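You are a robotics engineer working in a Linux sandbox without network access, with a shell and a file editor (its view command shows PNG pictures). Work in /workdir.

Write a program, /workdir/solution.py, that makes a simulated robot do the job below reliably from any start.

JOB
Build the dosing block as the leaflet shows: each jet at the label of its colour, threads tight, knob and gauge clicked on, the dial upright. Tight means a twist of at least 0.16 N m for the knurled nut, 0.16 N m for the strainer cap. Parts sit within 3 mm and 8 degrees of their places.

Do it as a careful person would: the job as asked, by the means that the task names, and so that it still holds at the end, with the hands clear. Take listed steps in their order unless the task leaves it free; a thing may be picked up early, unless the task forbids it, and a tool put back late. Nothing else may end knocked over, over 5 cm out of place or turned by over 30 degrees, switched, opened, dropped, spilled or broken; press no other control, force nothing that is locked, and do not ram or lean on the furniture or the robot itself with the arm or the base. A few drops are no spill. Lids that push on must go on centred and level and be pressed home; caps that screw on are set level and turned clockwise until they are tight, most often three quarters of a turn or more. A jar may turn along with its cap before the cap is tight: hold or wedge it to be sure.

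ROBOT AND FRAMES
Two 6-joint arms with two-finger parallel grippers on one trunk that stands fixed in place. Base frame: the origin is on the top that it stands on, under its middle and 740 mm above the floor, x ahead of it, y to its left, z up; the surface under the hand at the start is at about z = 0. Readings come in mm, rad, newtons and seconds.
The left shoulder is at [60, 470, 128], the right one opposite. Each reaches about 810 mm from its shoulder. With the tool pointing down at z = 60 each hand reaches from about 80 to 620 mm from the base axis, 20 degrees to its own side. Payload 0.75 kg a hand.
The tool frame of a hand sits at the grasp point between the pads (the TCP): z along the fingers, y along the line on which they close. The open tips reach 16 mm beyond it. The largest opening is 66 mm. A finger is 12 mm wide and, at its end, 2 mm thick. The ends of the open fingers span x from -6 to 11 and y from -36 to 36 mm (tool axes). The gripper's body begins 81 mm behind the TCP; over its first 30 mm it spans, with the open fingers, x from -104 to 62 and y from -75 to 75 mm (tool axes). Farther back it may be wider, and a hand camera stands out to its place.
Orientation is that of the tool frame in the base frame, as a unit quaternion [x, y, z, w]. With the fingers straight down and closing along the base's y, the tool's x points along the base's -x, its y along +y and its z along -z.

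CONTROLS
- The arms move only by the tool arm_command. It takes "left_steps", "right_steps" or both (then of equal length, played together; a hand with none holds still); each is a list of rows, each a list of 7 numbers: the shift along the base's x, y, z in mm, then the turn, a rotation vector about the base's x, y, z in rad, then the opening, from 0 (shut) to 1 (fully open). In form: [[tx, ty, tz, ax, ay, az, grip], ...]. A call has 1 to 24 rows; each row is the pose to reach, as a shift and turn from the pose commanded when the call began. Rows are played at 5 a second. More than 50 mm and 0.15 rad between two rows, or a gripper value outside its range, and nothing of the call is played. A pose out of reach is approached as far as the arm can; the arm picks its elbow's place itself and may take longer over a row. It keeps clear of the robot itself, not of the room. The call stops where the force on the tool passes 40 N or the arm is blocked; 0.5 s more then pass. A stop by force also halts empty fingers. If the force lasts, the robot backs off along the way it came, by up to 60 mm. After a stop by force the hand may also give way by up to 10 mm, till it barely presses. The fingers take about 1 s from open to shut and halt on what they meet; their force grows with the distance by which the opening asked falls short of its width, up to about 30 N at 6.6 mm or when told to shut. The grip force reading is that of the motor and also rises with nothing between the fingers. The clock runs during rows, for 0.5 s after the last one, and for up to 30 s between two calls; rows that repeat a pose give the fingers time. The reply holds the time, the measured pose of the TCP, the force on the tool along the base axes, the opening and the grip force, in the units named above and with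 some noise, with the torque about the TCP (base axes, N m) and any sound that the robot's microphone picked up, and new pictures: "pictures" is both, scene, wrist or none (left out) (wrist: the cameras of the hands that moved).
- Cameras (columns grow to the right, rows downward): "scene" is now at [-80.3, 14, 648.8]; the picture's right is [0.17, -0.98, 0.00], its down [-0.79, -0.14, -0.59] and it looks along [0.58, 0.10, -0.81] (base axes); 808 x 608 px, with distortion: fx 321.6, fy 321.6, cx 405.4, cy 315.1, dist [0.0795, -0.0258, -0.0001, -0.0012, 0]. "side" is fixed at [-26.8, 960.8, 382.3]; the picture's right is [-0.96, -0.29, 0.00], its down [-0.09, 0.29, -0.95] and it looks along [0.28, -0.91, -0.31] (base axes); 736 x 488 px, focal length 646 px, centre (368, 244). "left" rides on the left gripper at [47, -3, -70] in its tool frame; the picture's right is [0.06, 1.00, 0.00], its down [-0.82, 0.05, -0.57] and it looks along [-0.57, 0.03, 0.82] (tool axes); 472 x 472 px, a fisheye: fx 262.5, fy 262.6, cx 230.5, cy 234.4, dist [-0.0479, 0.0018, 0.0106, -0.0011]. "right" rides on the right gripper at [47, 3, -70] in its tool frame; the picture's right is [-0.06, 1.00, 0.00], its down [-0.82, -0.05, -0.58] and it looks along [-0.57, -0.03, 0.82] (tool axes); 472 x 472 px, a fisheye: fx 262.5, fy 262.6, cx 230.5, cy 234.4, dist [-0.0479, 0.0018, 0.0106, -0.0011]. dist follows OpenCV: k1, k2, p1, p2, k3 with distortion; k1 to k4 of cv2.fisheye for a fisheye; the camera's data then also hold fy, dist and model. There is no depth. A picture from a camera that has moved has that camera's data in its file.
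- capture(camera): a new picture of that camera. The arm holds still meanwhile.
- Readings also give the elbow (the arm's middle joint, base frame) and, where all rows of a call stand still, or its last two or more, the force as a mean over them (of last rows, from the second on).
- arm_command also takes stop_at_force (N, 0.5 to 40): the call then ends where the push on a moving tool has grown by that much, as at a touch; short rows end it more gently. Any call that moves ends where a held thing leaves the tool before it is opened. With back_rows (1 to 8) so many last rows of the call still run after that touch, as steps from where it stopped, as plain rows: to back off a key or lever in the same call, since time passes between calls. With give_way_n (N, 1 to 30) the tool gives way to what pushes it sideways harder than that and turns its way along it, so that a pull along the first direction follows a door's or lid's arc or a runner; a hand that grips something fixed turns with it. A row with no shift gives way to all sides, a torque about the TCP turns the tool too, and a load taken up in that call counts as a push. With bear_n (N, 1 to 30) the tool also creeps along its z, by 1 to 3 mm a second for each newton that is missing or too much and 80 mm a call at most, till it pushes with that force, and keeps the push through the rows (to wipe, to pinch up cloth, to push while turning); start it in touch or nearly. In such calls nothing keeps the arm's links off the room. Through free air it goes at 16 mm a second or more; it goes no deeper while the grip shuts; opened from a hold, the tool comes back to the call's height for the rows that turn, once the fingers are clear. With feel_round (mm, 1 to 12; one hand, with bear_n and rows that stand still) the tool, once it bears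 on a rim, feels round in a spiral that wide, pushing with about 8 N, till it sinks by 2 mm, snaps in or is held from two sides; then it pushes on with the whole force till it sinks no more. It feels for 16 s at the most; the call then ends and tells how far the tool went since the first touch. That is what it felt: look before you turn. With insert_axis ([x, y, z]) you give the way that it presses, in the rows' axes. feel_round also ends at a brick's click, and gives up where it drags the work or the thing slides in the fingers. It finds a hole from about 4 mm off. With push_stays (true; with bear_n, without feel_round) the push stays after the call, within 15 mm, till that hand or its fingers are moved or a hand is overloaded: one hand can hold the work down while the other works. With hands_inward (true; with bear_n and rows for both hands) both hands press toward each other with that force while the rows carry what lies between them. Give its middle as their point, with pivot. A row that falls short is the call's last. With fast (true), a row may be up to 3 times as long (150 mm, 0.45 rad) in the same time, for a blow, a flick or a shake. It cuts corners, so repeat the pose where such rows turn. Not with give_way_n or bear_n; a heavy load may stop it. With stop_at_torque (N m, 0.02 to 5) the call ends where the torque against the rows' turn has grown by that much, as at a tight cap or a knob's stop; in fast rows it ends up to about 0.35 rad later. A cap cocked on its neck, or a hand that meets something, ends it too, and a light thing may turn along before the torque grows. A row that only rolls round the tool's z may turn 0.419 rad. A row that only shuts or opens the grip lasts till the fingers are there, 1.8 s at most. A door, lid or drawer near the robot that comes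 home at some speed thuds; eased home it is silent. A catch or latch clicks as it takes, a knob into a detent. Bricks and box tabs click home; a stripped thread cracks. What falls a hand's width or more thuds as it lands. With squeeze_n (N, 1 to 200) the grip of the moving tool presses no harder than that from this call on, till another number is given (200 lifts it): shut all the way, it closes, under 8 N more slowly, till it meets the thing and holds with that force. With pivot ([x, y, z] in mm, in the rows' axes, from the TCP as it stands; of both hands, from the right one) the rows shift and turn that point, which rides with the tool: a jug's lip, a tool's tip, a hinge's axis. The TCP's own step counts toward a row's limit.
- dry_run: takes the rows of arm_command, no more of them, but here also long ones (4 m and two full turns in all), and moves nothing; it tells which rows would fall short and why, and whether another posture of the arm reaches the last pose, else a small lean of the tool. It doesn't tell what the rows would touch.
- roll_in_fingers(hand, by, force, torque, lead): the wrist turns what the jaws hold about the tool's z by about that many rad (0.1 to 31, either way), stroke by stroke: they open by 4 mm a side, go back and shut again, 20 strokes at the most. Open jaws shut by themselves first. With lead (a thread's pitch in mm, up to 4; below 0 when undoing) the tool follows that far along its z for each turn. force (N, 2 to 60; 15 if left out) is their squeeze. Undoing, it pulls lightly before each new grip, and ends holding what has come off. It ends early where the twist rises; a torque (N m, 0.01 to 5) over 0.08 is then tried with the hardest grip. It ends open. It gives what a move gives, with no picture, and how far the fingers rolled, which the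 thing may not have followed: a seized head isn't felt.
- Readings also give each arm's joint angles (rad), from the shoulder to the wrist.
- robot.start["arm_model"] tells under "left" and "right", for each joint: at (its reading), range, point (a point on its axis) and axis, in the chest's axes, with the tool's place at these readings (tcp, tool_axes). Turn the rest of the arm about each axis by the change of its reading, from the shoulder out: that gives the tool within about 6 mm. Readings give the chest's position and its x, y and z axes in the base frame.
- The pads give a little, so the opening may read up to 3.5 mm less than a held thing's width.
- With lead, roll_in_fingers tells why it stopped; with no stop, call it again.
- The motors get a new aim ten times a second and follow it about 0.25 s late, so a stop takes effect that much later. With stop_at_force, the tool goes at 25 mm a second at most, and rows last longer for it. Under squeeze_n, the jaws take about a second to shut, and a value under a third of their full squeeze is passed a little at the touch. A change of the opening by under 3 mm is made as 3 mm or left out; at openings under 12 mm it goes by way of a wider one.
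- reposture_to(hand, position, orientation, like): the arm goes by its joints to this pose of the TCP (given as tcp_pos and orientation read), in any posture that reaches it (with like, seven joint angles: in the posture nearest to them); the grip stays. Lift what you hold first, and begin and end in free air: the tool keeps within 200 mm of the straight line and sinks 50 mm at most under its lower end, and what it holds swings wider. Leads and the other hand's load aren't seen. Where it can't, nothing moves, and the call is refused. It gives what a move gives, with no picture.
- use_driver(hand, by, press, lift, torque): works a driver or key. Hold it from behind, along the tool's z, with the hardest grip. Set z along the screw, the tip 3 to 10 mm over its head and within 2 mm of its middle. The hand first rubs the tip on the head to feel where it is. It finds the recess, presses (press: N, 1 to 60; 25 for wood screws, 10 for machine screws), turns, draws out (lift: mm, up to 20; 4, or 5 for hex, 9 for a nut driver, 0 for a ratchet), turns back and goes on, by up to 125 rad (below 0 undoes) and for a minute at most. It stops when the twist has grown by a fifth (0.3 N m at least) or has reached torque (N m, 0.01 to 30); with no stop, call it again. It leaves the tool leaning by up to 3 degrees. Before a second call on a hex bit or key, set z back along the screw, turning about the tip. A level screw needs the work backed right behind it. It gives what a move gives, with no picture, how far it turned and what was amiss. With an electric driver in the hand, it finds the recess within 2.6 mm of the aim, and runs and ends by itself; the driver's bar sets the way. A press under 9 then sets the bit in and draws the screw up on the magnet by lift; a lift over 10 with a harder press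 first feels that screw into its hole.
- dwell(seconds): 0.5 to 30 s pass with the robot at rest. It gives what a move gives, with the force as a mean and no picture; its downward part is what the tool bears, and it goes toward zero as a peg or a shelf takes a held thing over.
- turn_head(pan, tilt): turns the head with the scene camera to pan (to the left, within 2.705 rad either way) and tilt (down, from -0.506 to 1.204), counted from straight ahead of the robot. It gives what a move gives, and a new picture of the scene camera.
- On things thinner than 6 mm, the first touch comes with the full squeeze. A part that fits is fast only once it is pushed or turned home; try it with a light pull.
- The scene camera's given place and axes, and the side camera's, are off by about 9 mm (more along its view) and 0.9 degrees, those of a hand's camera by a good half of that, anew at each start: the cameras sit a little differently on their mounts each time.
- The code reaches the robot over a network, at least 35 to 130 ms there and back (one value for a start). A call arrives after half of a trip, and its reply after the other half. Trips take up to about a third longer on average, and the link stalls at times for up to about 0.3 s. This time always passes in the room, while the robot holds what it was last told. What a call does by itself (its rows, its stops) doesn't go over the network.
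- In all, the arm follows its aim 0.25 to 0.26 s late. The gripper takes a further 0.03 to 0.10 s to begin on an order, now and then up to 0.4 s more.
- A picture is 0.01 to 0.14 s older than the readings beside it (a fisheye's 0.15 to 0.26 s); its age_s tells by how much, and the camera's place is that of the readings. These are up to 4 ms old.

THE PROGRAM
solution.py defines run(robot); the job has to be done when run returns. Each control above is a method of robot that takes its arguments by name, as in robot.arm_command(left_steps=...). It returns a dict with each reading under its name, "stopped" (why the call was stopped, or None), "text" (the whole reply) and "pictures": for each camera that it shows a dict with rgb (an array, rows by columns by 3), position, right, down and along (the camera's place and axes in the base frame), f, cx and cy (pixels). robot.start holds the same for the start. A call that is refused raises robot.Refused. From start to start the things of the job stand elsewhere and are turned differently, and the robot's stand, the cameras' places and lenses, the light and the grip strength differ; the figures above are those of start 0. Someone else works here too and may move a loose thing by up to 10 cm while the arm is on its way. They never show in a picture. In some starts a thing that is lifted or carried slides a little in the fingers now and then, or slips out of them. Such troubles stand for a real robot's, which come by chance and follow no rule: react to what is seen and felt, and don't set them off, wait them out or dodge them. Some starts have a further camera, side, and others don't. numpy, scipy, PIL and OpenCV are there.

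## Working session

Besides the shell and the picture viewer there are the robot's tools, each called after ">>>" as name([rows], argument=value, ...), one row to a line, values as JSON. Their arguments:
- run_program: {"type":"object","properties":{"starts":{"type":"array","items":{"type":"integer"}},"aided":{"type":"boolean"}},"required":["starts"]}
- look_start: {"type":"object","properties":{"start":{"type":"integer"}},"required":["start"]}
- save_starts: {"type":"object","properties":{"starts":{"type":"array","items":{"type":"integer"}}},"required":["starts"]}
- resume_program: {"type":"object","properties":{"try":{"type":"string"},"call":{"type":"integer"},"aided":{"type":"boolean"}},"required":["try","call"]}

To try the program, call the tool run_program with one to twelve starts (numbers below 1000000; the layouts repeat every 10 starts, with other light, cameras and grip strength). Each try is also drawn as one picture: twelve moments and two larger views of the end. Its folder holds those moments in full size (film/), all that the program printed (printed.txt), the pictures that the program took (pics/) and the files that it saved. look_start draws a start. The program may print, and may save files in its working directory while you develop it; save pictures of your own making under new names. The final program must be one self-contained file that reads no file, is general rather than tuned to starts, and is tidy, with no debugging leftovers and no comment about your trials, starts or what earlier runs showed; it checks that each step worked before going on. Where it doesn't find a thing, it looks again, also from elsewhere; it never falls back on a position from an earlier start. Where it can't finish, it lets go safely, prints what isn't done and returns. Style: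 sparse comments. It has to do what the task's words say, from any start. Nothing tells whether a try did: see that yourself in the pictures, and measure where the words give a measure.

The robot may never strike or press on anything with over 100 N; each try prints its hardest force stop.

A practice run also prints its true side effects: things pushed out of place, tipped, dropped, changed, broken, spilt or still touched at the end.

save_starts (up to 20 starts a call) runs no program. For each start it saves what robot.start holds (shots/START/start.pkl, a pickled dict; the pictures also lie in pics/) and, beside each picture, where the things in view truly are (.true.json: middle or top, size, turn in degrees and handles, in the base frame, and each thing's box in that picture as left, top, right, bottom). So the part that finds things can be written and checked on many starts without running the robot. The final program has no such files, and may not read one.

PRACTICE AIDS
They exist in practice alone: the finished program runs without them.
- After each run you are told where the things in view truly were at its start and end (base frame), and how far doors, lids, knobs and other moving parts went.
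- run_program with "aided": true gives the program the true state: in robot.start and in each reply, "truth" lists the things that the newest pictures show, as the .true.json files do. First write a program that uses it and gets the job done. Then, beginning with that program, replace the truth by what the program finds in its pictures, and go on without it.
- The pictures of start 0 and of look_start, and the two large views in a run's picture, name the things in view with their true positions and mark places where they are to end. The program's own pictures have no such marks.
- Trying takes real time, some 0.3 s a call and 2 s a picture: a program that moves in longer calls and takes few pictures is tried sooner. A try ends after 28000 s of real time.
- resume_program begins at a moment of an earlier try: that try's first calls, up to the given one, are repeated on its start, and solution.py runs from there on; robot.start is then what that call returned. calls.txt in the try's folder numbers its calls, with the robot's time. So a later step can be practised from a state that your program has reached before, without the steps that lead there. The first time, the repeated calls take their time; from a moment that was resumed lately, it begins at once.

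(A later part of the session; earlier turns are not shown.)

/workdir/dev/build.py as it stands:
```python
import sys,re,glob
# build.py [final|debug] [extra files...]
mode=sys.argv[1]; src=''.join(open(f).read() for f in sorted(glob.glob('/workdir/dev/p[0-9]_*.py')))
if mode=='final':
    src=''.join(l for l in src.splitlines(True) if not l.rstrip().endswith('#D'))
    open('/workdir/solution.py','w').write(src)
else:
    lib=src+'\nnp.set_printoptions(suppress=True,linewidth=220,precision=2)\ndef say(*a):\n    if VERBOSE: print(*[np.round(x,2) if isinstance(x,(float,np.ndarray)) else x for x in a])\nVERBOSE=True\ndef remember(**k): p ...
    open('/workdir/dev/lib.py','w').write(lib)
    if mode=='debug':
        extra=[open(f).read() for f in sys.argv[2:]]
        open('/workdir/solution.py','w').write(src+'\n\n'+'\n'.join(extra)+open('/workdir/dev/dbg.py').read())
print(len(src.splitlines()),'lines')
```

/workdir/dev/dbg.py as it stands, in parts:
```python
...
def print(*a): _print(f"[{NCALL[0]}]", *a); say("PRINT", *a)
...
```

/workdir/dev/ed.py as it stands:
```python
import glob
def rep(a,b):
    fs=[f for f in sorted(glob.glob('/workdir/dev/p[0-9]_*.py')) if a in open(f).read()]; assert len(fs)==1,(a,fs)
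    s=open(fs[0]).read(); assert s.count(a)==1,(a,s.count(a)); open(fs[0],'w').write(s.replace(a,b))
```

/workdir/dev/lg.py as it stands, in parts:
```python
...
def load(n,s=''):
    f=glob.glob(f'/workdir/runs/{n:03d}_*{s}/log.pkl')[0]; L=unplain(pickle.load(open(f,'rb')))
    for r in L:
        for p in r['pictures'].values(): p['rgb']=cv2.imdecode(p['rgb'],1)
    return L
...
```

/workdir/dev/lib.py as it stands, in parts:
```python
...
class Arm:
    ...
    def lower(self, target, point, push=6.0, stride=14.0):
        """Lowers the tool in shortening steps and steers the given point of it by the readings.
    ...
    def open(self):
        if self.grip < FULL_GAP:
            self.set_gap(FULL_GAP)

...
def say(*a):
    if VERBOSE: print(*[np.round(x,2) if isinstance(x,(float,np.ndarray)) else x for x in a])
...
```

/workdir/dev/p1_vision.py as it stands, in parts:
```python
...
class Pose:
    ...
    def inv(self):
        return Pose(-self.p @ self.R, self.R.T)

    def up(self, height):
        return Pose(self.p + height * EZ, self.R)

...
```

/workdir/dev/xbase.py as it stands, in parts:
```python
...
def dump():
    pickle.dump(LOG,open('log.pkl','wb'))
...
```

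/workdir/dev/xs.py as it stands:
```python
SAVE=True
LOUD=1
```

```bash
cd /workdir/dev; export OMP_NUM_THREADS=1 OPENBLAS_NUM_THREADS=1; python - <<'E'
from lg import *
L=load(39,'176')
for r in L[60:90]:
    a=r['args']; s=[k for k in a if k.endswith('_steps')]
    side=s[0][:-6] if s else 'right'
    if side+'_tcp_pos' not in r: continue
    print(r['n'],r['call'],side,np.array(r[side+'_tcp_pos']),np.array(r[side+'_ft_force']),r[side+'_opening'],np.array(a[s[0]][-1][:3]) if s else '',r.get('stopped'), r['tool'].p if 'tool' in r else '')
E
```

```text
60 arm_command right [335.9 -98.1  91.5] [0.  1.2 2.6] 66.0 [0. 0. 0.] None [333.09 -98.57  94.08]
62 arm_command right [335.7 -98.   90.3] [1.9 2.3 3.4] 34.0 [0. 0. 0.] None 
63 arm_command right [ 332.1 -104.6   61.8] [0.7 2.1 3.2] 34.0 [ -3.05  -7.07 -31.93] None 
64 arm_command right [ 331.5 -105.3   47.7] [0.9 1.3 3.6] 34.0 [ -0.53  -1.43 -13.26] None 
65 arm_command right [ 329.9 -106.9   43.5] [0.1 2.3 3.5] 34.0 [-0.36 -0.93 -4.07] None 
66 arm_command right [ 330.6 -107.9   41. ] [-1.  -1.   1.4] 34.0 [ 0.7   0.33 -1.12] None 
67 arm_command right [ 330.7 -107.    40.3] [0.6 1.5 5. ] 18.4 [0. 0. 0.] None 
68 arm_command right [ 327.3 -111.3   71. ] [ 1.1  0.3 -6.2] 18.4 [-1.44 -0.59 44.97] None 
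69 arm_command right [ 328.4 -108.4  175.9] [ 1.2  0.1 -4.5] 18.4 [ -3.51  -1.3  106.13] None 
71 arm_command right [145.5 -36.6 182.5] [ 1.8 11.3  0.5] 18.4 [-184.11   68.69    0.98] None 
72 arm_command right [145.2 -40.5  82.4] [0.  1.6 2.6] 18.4 [   1.86   -0.12 -111.98] None 
73 arm_command right [145.3 -41.1  80.7] [0.8 2.8 2.5] 18.4 [0. 0. 0.] None [144.34 -43.66  83.52]
74 arm_command right [144.  -41.2  55.3] [-2.4 -9.4 -1.7] 18.4 [ -0.17   2.86 -23.84] None 
75 arm_command right [144.3 -38.3  47.6] [-2.7 -9.3 -0.6] 18.4 [ 0.6   2.35 -7.62] None 
76 arm_command right [144.4 -38.2  46.9] [-1.7 -4.6  2.4] 18.4 [ 0.1  -0.45 -2.33] None 
77 arm_command right [144.5 -37.   45.3] [-0.3 -4.8  1.7] 18.4 [ 0.02 -0.5  -1.95] None 
78 arm_command right [144.4 -38.   43.8] [0.  3.7 2.6] 18.4 [-0.05 -1.39 -1.05] None 
79 arm_command right [144.7 -38.3  43. ] [0.8 3.  4. ] 18.4 [ 0.02 -0.67 -1.5 ] None 
80 arm_command right [144.6 -38.4  42.8] [0.1 2.  1.7] 18.4 [0.  0.  0.8] None 
81 arm_command right [144.6 -38.6  42.5] [ 0.2 -0.1  1.5] 44.5 [0. 0. 0.] None 
82 arm_command right [143.8 -42.1  43.2] [-0.1 -0.1 -3.5] 44.5 [-0.2 -0.   8.3] None 
83 arm_command right [144.2 -40.2  59.1] [-0.2  2.1 -4.8] 44.5 [ 0.29  3.13 21.59] None 
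84 arm_command right [144.7 -37.7  92.8] [ 0.3  0.9 -5.9] 44.5 [-0.4   1.02 33.65] None 
85 arm_command right [143.1 -35.4 219. ] [-0.4 -1.8 -4.6] 44.5 [ -3.34  -3.02 123.7 ] None 
86 arm_command right [ 322.8 -474.9  238.9] [6.8 1.2 3.9] 44.5 [ 179.89 -441.02    9.32] None 
87 arm_command left [188.9 -22.2 191.6] [-5.4 14.5 -6.9] 66.0 [-140.97 -484.86  -40.73] None 
88 arm_command left [124.6 -51.7 176.6] [-1.6 15.8 -5.8] 66.0 [-61.77 -30.77 -14.92] None 
89 arm_command left [133.6 -60.8 103.9] [ 0.  -1.7  3. ] 66.0 [  5.57  -8.07 -76.92] None 
```

```bash
cd /workdir/dev; export OMP_NUM_THREADS=1 OPENBLAS_NUM_THREADS=1; cat > pd.py <<'E'
import pickle,glob,re,sys,numpy as np
np.set_printoptions(suppress=True,linewidth=250,precision=1)
rows=[]
for d in sorted(glob.glob('/workdir/runs/03[3-9]_*')+glob.glob('/workdir/runs/04*_*')):
    try: say=open(d+'/say.txt').read().splitlines(); 
    except: continue
    pds=[l for l in say if 'put down' in l]
    if not pds: continue
    try: L={r['n']:r for r in pickle.load(open(d+'/log.pkl','rb'))}
    except Exception as e: continue
    for l in pds:
        n=int(l[1:l.index(']')]); v=[float(x) for x in re.findall(r'-?\d+\.\d*',l.split('put down')[1])]
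        if n-4 not in L: continue
        a=L[n]['args']; side=[k for k in a if k.endswith('_steps')][0][:-6]
        k=n
        while L[k][side+'_opening']>L[k-1][side+'_opening']-3 and not L[k][side+'_opening']>L[k-1][side+'_opening']+5: k-=1
        j=k-1
        while not L[j]['pictures']: j-=1
        seq=[(L[i]['args'][side+'_steps'][-1][2],L[i][side+'_tcp_pos'][2],L[i][side+'_ft_force'][2]) for i in range(j+1,k) if side+'_steps' in L[i]['args']]
        rows.append((d.split('/')[-1],n,side,v,np.array(seq)))
pickle.dump(rows,open('/tmp/pd.pkl','wb'))
print(len(rows))
E
timeout 550 python pd.py; python - <<'E'
import pickle,numpy as np
np.set_printoptions(suppress=True,linewidth=250,precision=1)
R=pickle.load(open('/tmp/pd.pkl','rb'))
R=[r for r in R if r[3][5]>55]
R.sort(key=lambda r:-r[3][2])
for r in R[:8]+R[20:44:4]+R[100:300:25]:
    s=r[4]; print(r[0],r[1],r[2],np.array(r[3][:3]),'\n   z',(s[:,1]-s[-1,1])[-11:],'\n   f',s[-11:,2])
E
```

```text
511
039_start176 84 right [142.8 -44.4   9.4] 
   z [12.5  4.8  4.1  2.5  1.   0.2  0. ] 
   f [-1.7 -0.6  2.4  1.7  2.6  4.   1.7]
034_start68 1065 right [ 255.3 -107.3    7.1] 
   z [11.6  5.3  5.3  5.5  2.8  2.5  1.8  0.6  0. ] 
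   f [-0.2 -0.4  2.1  2.4  0.2  2.7  3.5  3.9  1.1]
038_start171 242 left [167.3  91.5   7.1] 
   z [12.5  6.9  6.4  5.7  4.9  4.2  3.8  3.   0.8  0. ] 
   f [-0.7 -0.8  0.3  2.6  3.4  2.7  1.2  2.2  3.9  1.2]
033_start65 1000 right [142.1  54.9   7. ] 
   z [11.7  5.2  4.6  4.6  4.5  3.5  3.   1.3  0.2  0. ] 
   f [-1.2 -1.2 -1.3  1.2  1.6  0.5  2.4  3.7  3.1  1.8]
035_start65 604 left [141.8 264.3   6.8] 
   z [7.3 6.8 6.9 5.9 3.8 3.2 3.2 3.1 0.6 0.1 0. ] 
   f [-0.2 -1.3 -0.7  0.7  1.3  1.4  3.1  1.1  2.4  3.6 -0.1]
034_start63 405 right [222.1 126.8   6.7] 
   z [10.8  7.7  3.2  3.   0.3  0.4  0.2  0.   0.   0.   0. ] 
   f [ 2.5  2.2 -0.6  1.6  2.6  2.6  3.1  4.5  6.7  5.6  5. ]
034_start68 1001 right [ 255.7 -106.5    6.7] 
   z [15.   4.3  3.5  1.8  0.3  0.   0.   0.   0. ] 
   f [ 3.3 -0.7  0.3  1.3  0.7  4.4  9.3  7.1  4.4]
035_start63 527 left [255.8 -72.4   6.6] 
   z [5.7 4.8 3.9 2.2 2.  0.9 0.  0.  0.  0.  0. ] 
   f [-1.2 -0.5  1.5  0.7  1.7  2.6  8.2  6.9  4.6  3.4  0.6]
034_start64 1465 right [ 254.9 -107.1    6. ] 
   z [15.3  7.8  5.2  4.2  2.9  1.2  0.   0.   0. ] 
   f [3.3 3.5 3.4 2.9 3.8 4.  6.7 7.5 4.6]
034_start68 1098 right [ 254.9 -106.5    5.9] 
   z [ 5.5  4.5  3.5  2.7  2.   0.8 -0.1 -0.1  0.   0.   0. ] 
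   f [ 0.5  0.6  1.2  2.4  3.4  2.5 10.   5.5  6.1  3.1  1.5]
034_start64 1682 right [ 255.2 -106.3    5.8] 
   z [19.3 10.1  6.3  2.7  1.1  0.3 -0.1 -0.1  0.   0.   0. ] 
   f [ 3.6  4.5  2.9  1.3  2.1  2.9  5.7 11.   8.7  6.5  4.1]
035_start64 1192 right [191.9 -13.8   5.8] 
   z [5.6 6.9 6.3 5.6 5.4 4.9 5.3 3.6 1.8 0.4 0. ] 
   f [3.3 4.  2.1 2.6 1.7 3.3 1.5 2.3 4.4 7.3 5.3]
034_start64 1650 right [ 255.6 -106.2    5.7] 
   z [15.8  7.6  5.6  5.3  3.   1.6  0.3  0.   0.   0.   0. ] 
   f [2.8 3.8 3.1 3.2 1.6 1.4 2.9 8.3 6.7 6.4 4.3]
035_start63 491 left [251.8 -69.5   5.7] 
   z [ 3.4  2.3  0.7  0.3 -0.1 -0.1 -0.1 -0.1  0.   0.   0. ] 
   f [2.1 2.1 1.6 3.3 7.8 6.1 5.1 3.8 5.  3.8 1.9]
034_start69 936 left [255.3 299.8   2.3] 
   z [ 9.2  8.6  6.1  4.5  4.1  2.7  1.2  0.1 -0.3 -0.3  0. ] 
   f [3.5 3.5 1.4 1.8 3.8 2.  1.7 3.2 8.5 8.6 2.6]
034_start69 350 right [167.6 -44.9   2. ] 
   z [10.7  9.8  8.7  8.2  6.2  5.7  4.3  0.3  0.   0.   0. ] 
   f [3.5 3.3 2.2 3.  2.9 3.3 3.3 1.6 3.8 6.5 5.7]
034_start64 252 right [154.9 -19.4   1.8] 
   z [11.7  9.8  8.2  6.3  4.8  3.2  1.8  0.3  0.1  0.1  0. ] 
   f [3.7 2.3 3.3 4.4 3.3 3.1 3.7 3.9 9.7 6.9 5.3]
039_start171 204 left [142.5  56.3   1.4] 
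   z [4.4 4.6 4.1 4.2 1.9 1.4 0.9 0.2 0.  0.  0. ] 
   f [3.2 2.9 2.6 3.1 0.3 0.2 0.8 2.8 5.6 5.5 4.1]
038_start175 204 left [127.8  89.4   1.1] 
   z [10.2  8.8  6.3  4.2  1.2  1.4  1.3  0.1  0.   0.   0. ] 
   f [1.1 3.3 3.9 1.4 2.4 2.9 3.1 3.2 5.  4.9 2.1]
034_start68 906 right [  95.4 -129.1    0.8] 
   z [11.   9.1  6.8  5.   2.7  1.9  0.2  0.   0.  -0.1  0. ] 
   f [3.2 2.6 3.2 3.  2.4 2.  2.9 6.5 8.  5.6 4. ]
035_start61 645 left [130.3  41.6   0.5] 
   z [5.9 4.3 3.3 2.1 0.9 0.1 0.  0.  0.  0.  0. ] 
   f [2.3 2.2 2.5 2.7 3.2 3.8 9.3 7.9 5.4 5.6 3.8]
033_start62 834 right [142.8 -44.9   0.4] 
   z [7.3 6.1 5.6 4.3 3.6 2.2 0.8 0.  0.  0.  0. ] 
   f [2.6 1.3 2.7 2.4 2.4 4.  3.7 9.1 6.9 5.2 3.7]
```

```bash
cd /workdir/dev; export OMP_NUM_THREADS=1 OPENBLAS_NUM_THREADS=1; python - <<'E'
import pickle,numpy as np
np.set_printoptions(suppress=True,linewidth=250,precision=1)
R=pickle.load(open('/tmp/pd.pkl','rb'))
peak=[];free=[];sus=[]
for r in R:
    s=r[4]
    if len(s)<3: continue
    down=np.where(s[:,0]<0)[0]
    if not len(down): continue
    last=down[-1]
    peak.append(s[last,2])
    fr=[s[i,2] for i in down if s[i,1]-s[last,1]>1.0]
    free+=fr
    if s[last,2]<5.2: sus.append((r[0],r[1],round(r[3][2],1),round(r[3][5]),s[last,2],round(s[last-1,1]-s[last,1],1)))
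print(np.percentile(peak,[0,1,5,25,50,75,95,100])); print(np.percentile(free,[50,90,99,99.9,100]),len(free))
print(len(sus))
for x in sus: print(*x)
E
```

```text
[ 2.1  3.7  4.2  6.4  7.5  8.9 11.1 16.2]
[2.8 3.9 4.9 6.1 6.7] 4330
58
033_start61 960 -1.0 57 4.4 0.0
033_start64 915 5.1 57 3.9 0.2
033_start65 1000 7.0 57 3.7 1.7
033_start68 1189 -0.9 57 4.8 0.1
033_start69 965 -0.8 57 4.0 0.0
033_start69 1044 0.7 57 5.0 0.2
034_start60 694 2.1 56 4.0 0.0
034_start61 119 -1.7 56 4.6 0.0
034_start62 259 4.2 56 4.6 0.7
034_start62 665 2.2 57 4.3 0.1
034_start62 701 2.3 57 4.7 0.0
034_start62 733 2.0 57 4.0 0.0
034_start62 762 1.9 57 3.9 0.0
034_start62 788 2.0 57 3.8 0.0
034_start62 864 2.0 57 3.9 -0.1
034_start62 893 2.1 57 4.5 0.0
034_start62 950 2.3 57 5.0 -0.1
034_start62 982 2.3 57 4.1 -0.1
034_start62 1056 2.0 57 4.4 0.1
034_start62 1086 1.9 57 5.1 0.0
034_start62 1117 2.5 57 3.9 -0.2
034_start62 1149 1.9 57 5.1 0.1
034_start62 1180 2.2 57 4.2 0.1
034_start62 1249 1.8 57 4.3 0.1
034_start63 232 0.8 57 4.2 0.0
034_start65 159 -1.5 57 4.1 0.0
034_start65 599 8.9 54 5.0 0.1
034_start65 653 20.7 0 5.0 0.0
034_start68 265 9.1 53 3.8 0.1
034_start68 1065 7.1 57 3.9 1.2
034_start68 1162 5.8 57 4.5 0.1
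034_start68 1334 3.4 57 4.6 0.2
034_start68 1500 3.7 57 4.4 0.1
034_start68 1530 3.2 57 3.7 0.8
035_start61 832 0.8 57 4.0 0.1
035_start62 301 1.3 56 4.1 0.1
035_start62 818 -1.0 57 5.0 0.0
035_start63 707 0.8 57 4.5 0.3
035_start64 237 0.7 57 4.3 0.2
035_start64 349 1.2 57 4.7 1.3
035_start65 566 -0.1 57 5.0 1.1
035_start65 604 6.8 56 3.6 0.5
035_start66 250 0.9 57 3.7 0.1
035_start66 398 6.8 55 5.1 0.5
035_start67 105 1.3 57 3.6 0.0
038_start170 310 10.5 0 5.1 0.0
038_start171 86 -1.5 57 5.0 0.0
038_start171 242 7.1 57 3.9 2.2
038_start175 86 2.1 57 4.9 2.7
038_start175 204 1.1 56 5.0 0.1
038_start176 239 3.5 56 4.0 1.4
038_start178 166 13.6 0 2.1 0.0
039_start170 95 2.5 57 4.6 0.9
039_start171 124 6.2 57 3.9 0.8
039_start172 354 1.7 56 4.1 0.0
039_start174 137 0.1 57 5.1 1.4
039_start174 323 40.2 -57 3.9 1.7
039_start176 84 9.4 57 4.0 0.8
```

```bash
cd /workdir/dev; export OMP_NUM_THREADS=1 OPENBLAS_NUM_THREADS=1; python - <<'E'
from ed import rep
rep("self.lower(goal.up(-9) * held.inv(), held.p, push=2.5, stride=1.5)","self.lower(goal.up(-9) * held.inv(), held.p, push=max(2.5, 6 - self.drag), stride=1.5)")
E
python build.py debug xs.py; cat p1_vision.py | head -150; cat ends.py mont.py
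```

```text
1906 lines
"""Builds the dosing block: valves, jets, hose tails, nuts, strainer, cap, gauge, knob.

Each arm first calibrates itself with its hand camera on the block. All parts are then
found, gripped, set and checked by fitting their outlines to the pictures.
Lengths are in mm, angles in rad.
"""
import copy
import functools
import itertools
from dataclasses import dataclass

import cv2
import numpy as np
from scipy.optimize import least_squares
from scipy.spatial.transform import Rotation

EX, EY, EZ = np.eye(3)
DOWN = np.diag([-1.0, 1.0, -1.0])
SPINS = np.arange(24) * np.pi / 12


class Trouble(Exception):
    """A step did not work."""


def rot(vector):
    return cv2.Rodrigues(np.asarray(vector, float).reshape(3))[0]


def rotvec(matrix):
    return Rotation.from_matrix(matrix).as_rotvec()


def norm(vector):
    return float(np.linalg.norm(vector))


def apart(one, other):
    return norm((one - other)[:2])


def unit(vectors):
    return vectors / np.maximum(np.linalg.norm(vectors, axis=-1, keepdims=True), 1e-9)


def wrap(angle):
    return (angle + np.pi) % (2 * np.pi) - np.pi


def cheapest(options):
    return min(options, key=lambda option: option[0], default=(np.inf, None))


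def heading(angle):
    return np.array([np.cos(angle), np.sin(angle), 0.0])


def bearing(vector):
    return float(np.arctan2(vector[1], vector[0]))


def swing(start, end):
    """The shortest rotation from one direction to another."""
    axis = np.cross(start, end)
    return rot(unit(axis) * np.arctan2(norm(axis), start @ end))


class Pose:
    def __init__(self, p=(0, 0, 0), R=np.eye(3)):
        self.p, self.R = np.array(p, float), np.array(R, float)

    def __mul__(self, other):
        return Pose(self(other.p), self.R @ other.R)

    def __call__(self, points):
        return np.asarray(points, float) @ self.R.T + self.p

    def inv(self):
        return Pose(-self.p @ self.R, self.R.T)

    def up(self, height):
        return Pose(self.p + height * EZ, self.R)

    def minus(self, other):
        return np.r_[self.p - other.p, rotvec(self.R @ other.R.T)]

    def plus(self, step):
        return Pose(self.p + step[:3], rot(step[3:]) @ self.R)

    @property
    def axis(self):
        return self.R[:, 2]

    @property
    def tilt(self):
        return float(np.arccos(np.clip(self.R[2, 2], -1, 1)))


def about(centre, step):
    """A shift with a turn about the given point."""
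    R = rot(step[3:])
    return Pose(centre + step[:3] - R @ centre, R)


# ---------------------------------------------------------------- pictures

def sample(image, uv):
    flat = np.nan_to_num(uv.reshape(-1, 2), nan=-9).clip(-9, 9999).astype(np.float32)
    count = len(flat)
    flat = np.resize(flat, (count // 256 + 1, 256, 2))
    values = cv2.remap(image, flat, None, cv2.INTER_LINEAR)
    return values.reshape(-1, *image.shape[2:])[:count].reshape(uv.shape[:-1] + image.shape[2:])


def edge_directions(rgb, faint):
    """Each pixel's direction of change as a doubled angle, of length near one at a clear edge."""
    dy, dx = np.gradient(np.log(rgb + 20), axis=(0, 1))
    slope = ((dx + 1j * dy) ** 2).sum(-1)
    return slope / (abs(slope) + faint)


class View:
    """A picture with its lens, its place, and a mask of what is not hidden by the hand."""

    def __init__(self, picture, gain=np.ones(3)):
        self.pose = Pose(picture["position"], np.array([picture[k] for k in ("right", "down", "along")]).T)
        self.focal = np.array([picture["f"], picture.get("fy", picture["f"])])
        self.middle = np.array([picture["cx"], picture["cy"]])
        self.dist = list(picture.get("dist", [0] * 5))
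        self.fisheye = picture.get("model") == "fisheye"
        self.rgb = cv2.GaussianBlur(picture["rgb"].astype(np.float32), (0, 0), 0.7) * np.float32(gain)
        self.free = np.zeros(self.rgb.shape[:2], np.float32)
        self.free[4:-4, 4:-4] = 1
        if self.fisheye:
            v, u = np.indices(self.free.shape)
            self.free *= np.hypot(u - self.middle[0], v - self.middle[1]) < 0.97 * self.focal[0]
        top = self.free[:len(self.free) // 2] > 0
        self.level = float(np.median(self.rgb[:len(top)][top].mean(1)))
        slopes = edge_directions(self.rgb, 0.002)
        self.slopes = cv2.GaussianBlur(np.dstack([slopes.real, slopes.imag]).astype(np.float32), (0, 0), 1.2)

    def at(self, pose):
        view = copy.copy(self)
        view.pose = pose
        return view

    def project(self, points):
        x, y, z = np.moveaxis((points - self.pose.p) @ self.pose.R, -1, 0)
        k = self.dist
        if self.fisheye:
"""Rectified top view of the finished block from each try's last hand picture."""
import sys, glob, json, re, os
import numpy as np, cv2
from lib import *
run = int(sys.argv[1]); tiles = []
for d in sorted(glob.glob(f'/workdir/runs/{run:03d}_start*'), key=lambda s: int(s.split('start')[1])):
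    fs = sorted(glob.glob(d + '/pics/*_left.png') + glob.glob(d + '/pics/*_right.png'), key=lambda s: int(os.path.basename(s).split('_')[0]))
    im = cv2.imread(fs[-1])[20:330, 60:410]
    im = cv2.resize(im, None, fx=1.1, fy=1.1, interpolation=cv2.INTER_CUBIC)
    cv2.putText(im, d.split('start')[1], (5, 25), 0, 0.8, (0, 255, 255), 2)
    tiles.append(im)
while len(tiles) % 4: tiles.append(np.zeros_like(tiles[0]))
cv2.imwrite('/tmp/a.png', np.vstack([np.hstack(tiles[i:i + 4]) for i in range(0, len(tiles), 4)]))
import cv2, numpy as np, glob, sys, os
d=glob.glob(f'/workdir/runs/{int(sys.argv[1]):03d}_start{sys.argv[2]}')[0]+'/pics/'
fs=sorted(glob.glob(d+'*_left.png')+glob.glob(d+'*_right.png'),key=lambda s:int(os.path.basename(s).split('_')[0]))
a,b=int(sys.argv[3]),int(sys.argv[4]); fs=fs[a:b]; t=[]
for f in fs:
    im=cv2.resize(cv2.imread(f)[50:290,110:350],(130,130),interpolation=cv2.INTER_AREA); cv2.putText(im,os.path.basename(f)[:-4].replace('_left','L').replace('_right','R'),(2,12),0,0.42,(0,255,255),1); t.append(im)
while len(t)%13: t.append(t[0]*0)
cv2.imwrite(sys.argv[5] if len(sys.argv)>5 else '/tmp/a.png',np.vstack([np.hstack(t[i:i+13]) for i in range(0,len(t),13)]))
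```

>>> run_program(starts=[180,181,182,183,184,185,186,187,188,189])

```text
start 180: the program ran to its end; ended at 1802 s after 1296 calls; force stops 0; side effects: none; picture: runs/040_start180/film.png
truly, at the start (base frame, mm): dosing block middle [315.0, 106.0, 30.0], turned -166.0 degrees; check valve middle [405.0, 417.0, 17.0], turned -90.0 degrees; green jet middle [330.0, 293.0, 13.0], turned -90.0 degrees; hose tail middle [223.0, 487.0, 22.0], turned 121.0 degrees; check valve middle [405.0, 355.0, 17.0], turned -90.0 degrees; blue jet middle [292.0, 442.0, 13.0], turned 66.0 degrees; hose tail middle [161.0, 328.0, 22.0], turned 124.0 degrees; check valve middle [405.0, 293.0, 17.0], turned -90.0 degrees; red jet middle [318.0, 372.0, 13.0], turned 178.0 degrees; hose tail middle [170.0, 262.0, 22.0], turned 39.0 degrees; mesh strainer middle [330.0, -115.0, 24.0], turned -90.0 degrees; knurled nut middle [405.0, -107.0, 23.0], turned -90.0 degrees; knurled nut middle [405.0, -175.0, 23.0], turned -90.0 degrees; knurled nut middle [405.0, -243.0, 23.0], turned -90.0 degrees; strainer cap middle [337.0, -205.0, 26.0], turned -4.0 degrees; flow knob middle [227.0, -142.0, 15.0], turned 34.0 degrees
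truly, at the end (base frame, mm): dosing block middle [315.0, 106.0, 30.0], turned -167.0 degrees; check valve middle [251.0, 53.0, 59.0], turned 147.0 degrees; green jet middle [396.0, 88.0, 74.0], turned -75.0 degrees; hose tail middle [251.0, 54.0, 94.0], turned 149.0 degrees; check valve middle [396.0, 88.0, 59.0], turned -108.0 degrees; blue jet middle [324.0, 70.0, 74.0], turned 62.0 degrees; hose tail middle [396.0, 88.0, 94.0], turned -162.0 degrees; check valve middle [324.0, 70.0, 59.0], turned -164.0 degrees; red jet middle [251.0, 54.0, 74.0], turned 70.0 degrees; hose tail middle [324.0, 70.0, 94.0], turned 24.0 degrees; mesh strainer middle [380.0, 158.0, 58.0], turned -47.0 degrees; knurled nut middle [396.0, 88.0, 71.0], turned -21.0 degrees; knurled nut middle [251.0, 53.0, 71.0], turned -98.0 degrees; knurled nut middle [324.0, 71.0, 71.0], turned 57.0 degrees; strainer cap middle [380.0, 158.0, 64.0], turned 96.0 degrees; flow knob middle [307.0, 141.0, 49.0], turned -117.0 degrees
[1296] calls 1296 real 1430 cpu 96 sim 1802.3

start 181: the program ran to its end; ended at 1789 s after 1283 calls; force stops 0; side effects: none; picture: runs/040_start181/film.png
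truly, at the start (base frame, mm): dosing block middle [376.0, 101.0, 30.0], turned -95.0 degrees; check valve middle [405.0, 417.0, 17.0], turned -90.0 degrees; green jet middle [330.0, 293.0, 13.0], turned -90.0 degrees; hose tail middle [237.0, 403.0, 26.0], turned -178.0 degrees; check valve middle [405.0, 355.0, 17.0], turned -90.0 degrees; blue jet middle [305.0, 441.0, 13.0], turned -155.0 degrees; hose tail middle [283.0, 337.0, 26.0], turned 102.0 degrees; check valve middle [405.0, 293.0, 17.0], turned -90.0 degrees; red jet middle [282.0, 381.0, 13.0], turned 159.0 degrees; hose tail middle [225.0, 318.0, 26.0], turned 86.0 degrees; mesh strainer middle [330.0, -115.0, 24.0], turned -90.0 degrees; knurled nut middle [405.0, -107.0, 23.0], turned -90.0 degrees; knurled nut middle [405.0, -175.0, 23.0], turned -90.0 degrees; knurled nut middle [405.0, -243.0, 23.0], turned -90.0 degrees; strainer cap middle [339.0, -180.0, 26.0], turned -19.0 degrees; flow knob middle [185.0, -113.0, 11.0], turned 101.0 degrees
truly, at the end (base frame, mm): dosing block middle [376.0, 101.0, 30.0], turned -95.0 degrees; check valve middle [418.0, 172.0, 59.0], turned -21.0 degrees; green jet middle [418.0, 172.0, 74.0], turned -4.0 degrees; hose tail middle [411.0, 98.0, 94.0], turned -169.0 degrees; check valve middle [412.0, 98.0, 59.0], turned -82.0 degrees; blue jet middle [411.0, 98.0, 74.0], turned -86.0 degrees; hose tail middle [418.0, 172.0, 94.0], turned -175.0 degrees; check valve middle [405.0, 23.0, 59.0], turned -108.0 degrees; red jet middle [405.0, 23.0, 74.0], turned 154.0 degrees; hose tail middle [405.0, 22.0, 94.0], turned 82.0 degrees; mesh strainer middle [347.0, 179.0, 58.0], turned 130.0 degrees; knurled nut middle [418.0, 173.0, 71.0], turned 32.0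 degrees; knurled nut middle [405.0, 23.0, 71.0], turned -72.0 degrees; knurled nut middle [412.0, 98.0, 71.0], turned -14.0 degrees; strainer cap middle [346.0, 179.0, 64.0], turned -91.0 degrees; flow knob middle [340.0, 104.0, 49.0], turned -77.0 degrees
[1248] attempt 1: the flow knob did not go into its place
[1283] calls 1283 real 1441 cpu 93 sim 1789.4

start 182: the program ran to its end; ended at 1805 s after 1331 calls; force stops 0; side effects: none; picture: runs/040_start182/film.png
truly, at the start (base frame, mm): dosing block middle [307.0, 100.0, 30.0], turned -163.0 degrees; check valve middle [405.0, 417.0, 17.0], turned -90.0 degrees; green jet middle [330.0, 293.0, 13.0], turned -90.0 degrees; hose tail middle [300.0, 398.0, 26.0], turned -173.0 degrees; check valve middle [405.0, 355.0, 17.0], turned -90.0 degrees; blue jet middle [276.0, 487.0, 9.0], turned -107.0 degrees; hose tail middle [182.0, 244.0, 22.0], turned -142.0 degrees; check valve middle [405.0, 293.0, 17.0], turned -90.0 degrees; red jet middle [330.0, 355.0, 13.0], turned -90.0 degrees; hose tail middle [167.0, 348.0, 22.0], turned 13.0 degrees; mesh strainer middle [330.0, -115.0, 24.0], turned -90.0 degrees; knurled nut middle [405.0, -107.0, 23.0], turned -90.0 degrees; knurled nut middle [405.0, -175.0, 23.0], turned -90.0 degrees; knurled nut middle [405.0, -243.0, 23.0], turned -90.0 degrees; strainer cap middle [322.0, -202.0, 26.0], turned -104.0 degrees; flow knob middle [259.0, -155.0, 15.0], turned 25.0 degrees
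truly, at the end (base frame, mm): dosing block middle [306.0, 100.0, 30.0], turned -163.0 degrees; check valve middle [317.0, 66.0, 59.0], turned -157.0 degrees; green jet middle [389.0, 88.0, 74.0], turned -62.0 degrees; hose tail middle [245.0, 44.0, 94.0], turned 84.0 degrees; check valve middle [245.0, 44.0, 59.0], turned 169.0 degrees; blue jet middle [317.0, 66.0, 74.0], turned 147.0 degrees; hose tail middle [317.0, 66.0, 94.0], turned -155.0 degrees; check valve middle [389.0, 88.0, 59.0], turned -93.0 degrees; red jet middle [246.0, 44.0, 74.0], turned 167.0 degrees; hose tail middle [388.0, 88.0, 94.0], turned -166.0 degrees; mesh strainer middle [367.0, 156.0, 58.0], turned 77.0 degrees; knurled nut middle [317.0, 66.0, 71.0], turned -17.0 degrees; knurled nut middle [245.0, 44.0, 71.0], turned -108.0 degrees; knurled nut middle [389.0, 88.0, 71.0], turned -20.0 degrees; strainer cap middle [367.0, 157.0, 64.0], turned -3.0 degrees; flow knob middle [296.0, 135.0, 49.0], turned -173.0 degrees
[1331] calls 1331 real 1402 cpu 95 sim 1804.5

start 183: the program ran to its end; ended at 1701 s after 1275 calls; force stops 0; side effects: none; picture: runs/040_start183/film.png
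truly, at the start (base frame, mm): dosing block middle [357.0, 150.0, 30.0], turned -85.0 degrees; check valve middle [405.0, 467.0, 17.0], turned -90.0 degrees; green jet middle [330.0, 343.0, 13.0], turned -90.0 degrees; hose tail middle [278.0, 457.0, 26.0], turned 103.0 degrees; check valve middle [405.0, 405.0, 17.0], turned -90.0 degrees; blue jet middle [330.0, 467.0, 13.0], turned -90.0 degrees; hose tail middle [176.0, 299.0, 22.0], turned 102.0 degrees; check valve middle [405.0, 343.0, 17.0], turned -90.0 degrees; red jet middle [327.0, 426.0, 13.0], turned -134.0 degrees; hose tail middle [287.0, 356.0, 26.0], turned 25.0 degrees; mesh strainer middle [330.0, -65.0, 24.0], turned -90.0 degrees; knurled nut middle [405.0, -57.0, 23.0], turned -90.0 degrees; knurled nut middle [405.0, -125.0, 23.0], turned -90.0 degrees; knurled nut middle [405.0, -193.0, 23.0], turned -90.0 degrees; strainer cap middle [345.0, -254.0, 22.0], turned 130.0 degrees; flow knob middle [173.0, -22.0, 11.0], turned 9.0 degrees
truly, at the end (base frame, mm): dosing block middle [357.0, 150.0, 30.0], turned -85.0 degrees; check valve middle [393.0, 153.0, 59.0], turned -98.0 degrees; green jet middle [386.0, 228.0, 74.0], turned -6.0 degrees; hose tail middle [401.0, 78.0, 94.0], turned 48.0 degrees; check valve middle [386.0, 228.0, 59.0], turned -22.0 degrees; blue jet middle [393.0, 153.0, 74.0], turned -69.0 degrees; hose tail middle [385.0, 228.0, 94.0], turned -148.0 degrees; check valve middle [400.0, 79.0, 59.0], turned -128.0 degrees; red jet middle [401.0, 78.0, 74.0], turned -174.0 degrees; hose tail middle [394.0, 153.0, 94.0], turned 48.0 degrees; mesh strainer middle [315.0, 221.0, 58.0], turned 95.0 degrees; knurled nut middle [400.0, 79.0, 71.0], turned -64.0 degrees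; knurled nut middle [393.0, 154.0, 71.0], turned -34.0 degrees; knurled nut middle [386.0, 228.0, 71.0], turned 71.0 degrees; strainer cap middle [315.0, 222.0, 64.0], turned 67.0 degrees; flow knob middle [322.0, 147.0, 49.0], turned -91.0 degrees
[1275] calls 1275 real 1402 cpu 89 sim 1701.2

start 184: the program ran to its end; ended at 1906 s after 1309 calls; force stops 0; side effects: none; picture: runs/040_start184/film.png
truly, at the start (base frame, mm): dosing block middle [281.0, 112.0, 30.0], turned -3.0 degrees; check valve middle [405.0, 417.0, 17.0], turned -90.0 degrees; green jet middle [330.0, 293.0, 13.0], turned -90.0 degrees; hose tail middle [240.0, 398.0, 26.0], turned -37.0 degrees; check valve middle [405.0, 355.0, 17.0], turned -90.0 degrees; blue jet middle [316.0, 421.0, 13.0], turned -38.0 degrees; hose tail middle [171.0, 253.0, 22.0], turned 124.0 degrees; check valve middle [405.0, 293.0, 17.0], turned -90.0 degrees; red jet middle [299.0, 330.0, 13.0], turned -50.0 degrees; hose tail middle [180.0, 347.0, 22.0], turned 78.0 degrees; mesh strainer middle [330.0, -115.0, 24.0], turned -90.0 degrees; knurled nut middle [405.0, -107.0, 23.0], turned -90.0 degrees; knurled nut middle [405.0, -175.0, 23.0], turned -90.0 degrees; knurled nut middle [405.0, -243.0, 23.0], turned -90.0 degrees; strainer cap middle [345.0, -226.0, 26.0], turned -172.0 degrees; flow knob middle [233.0, -164.0, 15.0], turned -93.0 degrees
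truly, at the end (base frame, mm): dosing block middle [281.0, 112.0, 30.0], turned -3.0 degrees; check valve middle [283.0, 148.0, 59.0], turned -1.0 degrees; green jet middle [209.0, 152.0, 74.0], turned 100.0 degrees; hose tail middle [209.0, 152.0, 94.0], turned 141.0 degrees; check valve middle [209.0, 152.0, 59.0], turned 87.0 degrees; blue jet middle [284.0, 147.0, 74.0], turned 65.0 degrees; hose tail middle [358.0, 143.0, 94.0], turned -164.0 degrees; check valve middle [358.0, 143.0, 59.0], turned -35.0 degrees; red jet middle [358.0, 143.0, 74.0], turned 8.0 degrees; hose tail middle [283.0, 147.0, 94.0], turned -120.0 degrees; mesh strainer middle [205.0, 80.0, 58.0], turned -153.0 degrees; knurled nut middle [209.0, 152.0, 71.0], turned -163.0 degrees; knurled nut middle [358.0, 144.0, 71.0], turned 48.0 degrees; knurled nut middle [283.0, 148.0, 71.0], turned 66.0 degrees; strainer cap middle [204.0, 80.0, 64.0], turned 132.0 degrees; flow knob middle [279.0, 76.0, 49.0], turned -156.0 degrees
[1309] calls 1309 real 1564 cpu 98 sim 1906.2

start 185: the program ran to its end; ended at 1816 s after 1403 calls; force stops 0; side effects: none; picture: runs/040_start185/film.png
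truly, at the start (base frame, mm): dosing block middle [331.0, 98.0, 30.0], turned -173.0 degrees; check valve middle [404.0, 466.0, 17.0], turned -90.0 degrees; green jet middle [328.0, 343.0, 13.0], turned -90.0 degrees; hose tail middle [254.0, 482.0, 26.0], turned 21.0 degrees; check valve middle [404.0, 404.0, 17.0], turned -91.0 degrees; blue jet middle [330.0, 486.0, 13.0], turned -172.0 degrees; hose tail middle [165.0, 349.0, 22.0], turned 52.0 degrees; check valve middle [403.0, 342.0, 17.0], turned -91.0 degrees; red jet middle [292.0, 398.0, 13.0], turned 37.0 degrees; hose tail middle [248.0, 400.0, 26.0], turned -24.0 degrees; mesh strainer middle [330.0, -65.0, 24.0], turned -90.0 degrees; knurled nut middle [405.0, -57.0, 23.0], turned -90.0 degrees; knurled nut middle [405.0, -125.0, 23.0], turned -90.0 degrees; knurled nut middle [405.0, -193.0, 23.0], turned -90.0 degrees; strainer cap middle [289.0, -262.0, 22.0], turned 105.0 degrees; flow knob middle [175.0, -97.0, 11.0], turned 57.0 degrees
truly, at the end (base frame, mm): dosing block middle [331.0, 98.0, 30.0], turned -173.0 degrees; check valve middle [409.0, 72.0, 59.0], turned -129.0 degrees; green jet middle [409.0, 72.0, 74.0], turned 30.0 degrees; hose tail middle [335.0, 64.0, 94.0], turned -91.0 degrees; check valve middle [335.0, 63.0, 59.0], turned 172.0 degrees; blue jet middle [335.0, 63.0, 74.0], turned -144.0 degrees; hose tail middle [409.0, 72.0, 94.0], turned -136.0 degrees; check valve middle [260.0, 54.0, 59.0], turned 157.0 degrees; red jet middle [260.0, 54.0, 74.0], turned -77.0 degrees; hose tail middle [261.0, 54.0, 94.0], turned -138.0 degrees; mesh strainer middle [401.0, 143.0, 58.0], turned 67.0 degrees; knurled nut middle [335.0, 63.0, 71.0], turned -75.0 degrees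; knurled nut middle [261.0, 54.0, 71.0], turned -132.0 degrees; knurled nut middle [410.0, 72.0, 71.0], turned -26.0 degrees; strainer cap middle [401.0, 143.0, 64.0], turned -148.0 degrees; flow knob middle [326.0, 134.0, 49.0], turned -115.0 degrees
[191] attempt 1: the fingers missed the green jet
[1403] calls 1403 real 1478 cpu 109 sim 1816.4

start 186: the program ran to its end; ended at 1761 s after 1284 calls; force stops 0; side effects: none; picture: runs/040_start186/film.png
truly, at the start (base frame, mm): dosing block middle [273.0, 91.0, 30.0], turned 177.0 degrees; check valve middle [405.0, 417.0, 17.0], turned -90.0 degrees; green jet middle [330.0, 293.0, 13.0], turned -90.0 degrees; hose tail middle [271.0, 383.0, 26.0], turned -166.0 degrees; check valve middle [405.0, 355.0, 17.0], turned -90.0 degrees; blue jet middle [277.0, 481.0, 9.0], turned 145.0 degrees; hose tail middle [180.0, 309.0, 22.0], turned -112.0 degrees; check valve middle [405.0, 293.0, 17.0], turned -90.0 degrees; red jet middle [310.0, 356.0, 13.0], turned 167.0 degrees; hose tail middle [232.0, 292.0, 26.0], turned -143.0 degrees; mesh strainer middle [330.0, -115.0, 24.0], turned -90.0 degrees; knurled nut middle [405.0, -107.0, 23.0], turned -90.0 degrees; knurled nut middle [405.0, -175.0, 23.0], turned -90.0 degrees; knurled nut middle [405.0, -243.0, 23.0], turned -90.0 degrees; strainer cap middle [330.0, -225.0, 26.0], turned -90.0 degrees; flow knob middle [163.0, -161.0, 11.0], turned 164.0 degrees
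truly, at the end (base frame, mm): dosing block middle [273.0, 91.0, 30.0], turned 177.0 degrees; check valve middle [272.0, 55.0, 59.0], turned 179.0 degrees; green jet middle [346.0, 52.0, 74.0], turned -106.0 degrees; hose tail middle [346.0, 52.0, 94.0], turned 177.0 degrees; check valve middle [346.0, 52.0, 59.0], turned -120.0 degrees; blue jet middle [271.0, 55.0, 74.0], turned 67.0 degrees; hose tail middle [198.0, 59.0, 94.0], turned 156.0 degrees; check valve middle [197.0, 59.0, 59.0], turned 146.0 degrees; red jet middle [197.0, 59.0, 74.0], turned 46.0 degrees; hose tail middle [271.0, 55.0, 94.0], turned 170.0 degrees; mesh strainer middle [350.0, 123.0, 58.0], turned 27.0 degrees; knurled nut middle [197.0, 59.0, 71.0], turned -114.0 degrees; knurled nut middle [271.0, 55.0, 71.0], turned -67.0 degrees; knurled nut middle [346.0, 51.0, 71.0], turned -5.0 degrees; strainer cap middle [350.0, 123.0, 64.0], turned 4.0 degrees; flow knob middle [275.0, 127.0, 49.0], turned -48.0 degrees
[1284] calls 1284 real 1378 cpu 92 sim 1760.8

start 187: the program ran to its end; ended at 1854 s after 1402 calls; force stops 0; side effects: none; picture: runs/040_start187/film.png
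truly, at the start (base frame, mm): dosing block middle [335.0, 78.0, 30.0], turned -86.0 degrees; check valve middle [405.0, 417.0, 17.0], turned -90.0 degrees; green jet middle [330.0, 293.0, 13.0], turned -90.0 degrees; hose tail middle [322.0, 489.0, 22.0], turned 171.0 degrees; check valve middle [405.0, 355.0, 17.0], turned -90.0 degrees; blue jet middle [285.0, 484.0, 9.0], turned -1.0 degrees; hose tail middle [189.0, 317.0, 22.0], turned 14.0 degrees; check valve middle [405.0, 293.0, 17.0], turned -90.0 degrees; red jet middle [304.0, 353.0, 13.0], turned 73.0 degrees; hose tail middle [255.0, 293.0, 26.0], turned -90.0 degrees; mesh strainer middle [330.0, -115.0, 24.0], turned -90.0 degrees; knurled nut middle [405.0, -107.0, 23.0], turned -90.0 degrees; knurled nut middle [405.0, -175.0, 23.0], turned -90.0 degrees; knurled nut middle [405.0, -243.0, 23.0], turned -90.0 degrees; strainer cap middle [348.0, -169.0, 26.0], turned -170.0 degrees; flow knob middle [160.0, -157.0, 11.0], turned -144.0 degrees
truly, at the end (base frame, mm): dosing block middle [335.0, 78.0, 30.0], turned -86.0 degrees; check valve middle [366.0, 155.0, 59.0], turned -27.0 degrees; green jet middle [365.0, 155.0, 74.0], turned 1.0 degrees; hose tail middle [372.0, 81.0, 94.0], turned 144.0 degrees; check valve middle [371.0, 80.0, 59.0], turned -87.0 degrees; blue jet middle [371.0, 80.0, 74.0], turned 156.0 degrees; hose tail middle [365.0, 154.0, 94.0], turned 107.0 degrees; check valve middle [377.0, 6.0, 59.0], turned -116.0 degrees; red jet middle [377.0, 5.0, 74.0], turned 47.0 degrees; hose tail middle [377.0, 5.0, 94.0], turned -101.0 degrees; mesh strainer middle [294.0, 150.0, 58.0], turned 180.0 degrees; knurled nut middle [371.0, 81.0, 71.0], turned 13.0 degrees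; knurled nut middle [377.0, 6.0, 71.0], turned -25.0 degrees; knurled nut middle [366.0, 156.0, 71.0], turned 55.0 degrees; strainer cap middle [294.0, 150.0, 64.0], turned 114.0 degrees; flow knob middle [300.0, 75.0, 49.0], turned 115.0 degrees
[325] Traceback (most recent call last):
  File "solution.py", line 1875, in persist
    return action(attempt)
  File "solution.py", line 1852, in fit_next
    self.fetch(hand, step)
    ~~~~~~~~~~^^^^^^^^^^^^
  File "solution.py", line 1631, in fetch
    self.take(fitter, step, handed)
    ~~~~~~~~~^^^^^^^^^^^^^^^^^^^^^^
  File "solution.py", line 1618, in take
    return hand.pick(*found)
           ~~~~~~~~~^^^^^^^^
  File "solution.py", line 1345, in pick
    self.approach(tool, np.array([PAD, 0, TIP]))
    ~~~~~~~~~~~~~^^^^^^^^^^^^^^^^^^^^^^^^^^^^^^^
  File "solution.py", line 600, in approach
    return self.lower(target, point)
           ~~~~~~~~~~^^^^^^^^^^^^^^^
  File "solution.py", line 586, in lower
    if self.play([step])["stopped"] or self.force[2] > self.drag + push:
       ~~~~~~~~~^^^^^^^^
  File "solution.py", line 517, in play
    return self.note(self.robot.arm_command(**{self.side + "_steps": rows}, **options))
                     ~~~~~~~~~~~~~~~~~~~~~~^^^^^^^^^^^^^^^^^^^^^^^^^^^^^^^^^^^^^^^^^^^
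  File "solution.py", line 1930, in f
    r = getattr(s._r, name)(**k); NCALL[0] += 1; s.keep(name, k, r)
           ~~~~~~~~~~~~^^
Refused: row 1 steps farther than a row can; nothing moved

[325] attempt 1: row 1 steps farther than a row can; nothing moved
[1401] calls 1401 real 1424 cpu 105 sim 1854.0

start 188: the program ran to its end; ended at 1986 s after 1450 calls; force stops 1, the hardest at 40 N; side effects: none; picture: runs/040_start188/film.png
truly, at the start (base frame, mm): dosing block middle [346.0, 94.0, 30.0], turned -94.0 degrees; check valve middle [405.0, 417.0, 17.0], turned -90.0 degrees; green jet middle [330.0, 293.0, 13.0], turned -90.0 degrees; hose tail middle [226.0, 473.0, 22.0], turned 104.0 degrees; check valve middle [405.0, 355.0, 17.0], turned -90.0 degrees; blue jet middle [281.0, 494.0, 9.0], turned 56.0 degrees; hose tail middle [165.0, 293.0, 22.0], turned -27.0 degrees; check valve middle [405.0, 293.0, 17.0], turned -90.0 degrees; red jet middle [277.0, 402.0, 13.0], turned -84.0 degrees; hose tail middle [191.0, 343.0, 22.0], turned 73.0 degrees; mesh strainer middle [330.0, -115.0, 24.0], turned -90.0 degrees; knurled nut middle [405.0, -107.0, 23.0], turned -90.0 degrees; knurled nut middle [405.0, -175.0, 23.0], turned -90.0 degrees; knurled nut middle [405.0, -243.0, 23.0], turned -90.0 degrees; strainer cap middle [93.0, -224.0, 22.0], turned 78.0 degrees; flow knob middle [179.0, -109.0, 11.0], turned 154.0 degrees
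truly, at the end (base frame, mm): dosing block middle [345.0, 95.0, 30.0], turned -94.0 degrees; check valve middle [386.0, 166.0, 59.0], turned -34.0 degrees; green jet middle [386.0, 166.0, 74.0], turned -6.0 degrees; hose tail middle [381.0, 92.0, 94.0], turned -51.0 degrees; check valve middle [381.0, 92.0, 59.0], turned -80.0 degrees; blue jet middle [380.0, 92.0, 74.0], turned 35.0 degrees; hose tail middle [386.0, 166.0, 94.0], turned 73.0 degrees; check valve middle [376.0, 17.0, 59.0], turned -126.0 degrees; red jet middle [375.0, 17.0, 74.0], turned -133.0 degrees; hose tail middle [375.0, 17.0, 94.0], turned -154.0 degrees; mesh strainer middle [315.0, 172.0, 58.0], turned 99.0 degrees; knurled nut middle [381.0, 92.0, 71.0], turned 17.0 degrees; knurled nut middle [375.0, 17.0, 71.0], turned -71.0 degrees; knurled nut middle [386.0, 167.0, 71.0], turned 65.0 degrees; strainer cap middle [315.0, 172.0, 64.0], turned -56.0 degrees; flow knob middle [309.0, 97.0, 49.0], turned 59.0 degrees
[434] attempt 1: stopped in row 4 (left hand): the held thing left the tool
[491] attempt 2: stopped in row 1 (left hand): the held thing left the tool
[1450] calls 1450 real 1569 cpu 109 sim 1985.7

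start 189: the program ran to its end; ended at 1714 s after 1310 calls; force stops 0; side effects: none; picture: runs/040_start189/film.png
truly, at the start (base frame, mm): dosing block middle [301.0, 109.0, 30.0], turned 6.0 degrees; check valve middle [405.0, 417.0, 17.0], turned -90.0 degrees; green jet middle [330.0, 293.0, 13.0], turned -90.0 degrees; hose tail middle [190.0, 461.0, 22.0], turned -71.0 degrees; check valve middle [405.0, 355.0, 17.0], turned -90.0 degrees; blue jet middle [319.0, 450.0, 13.0], turned 54.0 degrees; hose tail middle [173.0, 352.0, 22.0], turned -101.0 degrees; check valve middle [405.0, 293.0, 17.0], turned -90.0 degrees; red jet middle [330.0, 355.0, 13.0], turned -90.0 degrees; hose tail middle [162.0, 304.0, 22.0], turned 169.0 degrees; mesh strainer middle [330.0, -115.0, 24.0], turned -90.0 degrees; knurled nut middle [405.0, -107.0, 23.0], turned -90.0 degrees; knurled nut middle [405.0, -175.0, 23.0], turned -90.0 degrees; knurled nut middle [405.0, -243.0, 23.0], turned -90.0 degrees; strainer cap middle [110.0, -205.0, 22.0], turned 110.0 degrees; flow knob middle [151.0, -101.0, 11.0], turned 87.0 degrees
truly, at the end (base frame, mm): dosing block middle [301.0, 109.0, 30.0], turned 6.0 degrees; check valve middle [223.0, 136.0, 59.0], turned 82.0 degrees; green jet middle [223.0, 136.0, 74.0], turned 113.0 degrees; hose tail middle [298.0, 144.0, 94.0], turned 11.0 degrees; check valve middle [372.0, 152.0, 59.0], turned -37.0 degrees; blue jet middle [298.0, 144.0, 74.0], turned 122.0 degrees; hose tail middle [372.0, 152.0, 94.0], turned 25.0 degrees; check valve middle [297.0, 144.0, 59.0], turned 6.0 degrees; red jet middle [371.0, 152.0, 74.0], turned -25.0 degrees; hose tail middle [223.0, 136.0, 94.0],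 turned 26.0 degrees; mesh strainer middle [231.0, 65.0, 58.0], turned -128.0 degrees; knurled nut middle [372.0, 153.0, 71.0], turned 28.0 degrees; knurled nut middle [223.0, 136.0, 71.0], turned -179.0 degrees; knurled nut middle [297.0, 145.0, 71.0], turned -163.0 degrees; strainer cap middle [231.0, 65.0, 64.0], turned 33.0 degrees; flow knob middle [305.0, 73.0, 49.0], turned 77.0 degrees
[1310] calls 1310 real 1374 cpu 98 sim 1714.3
```

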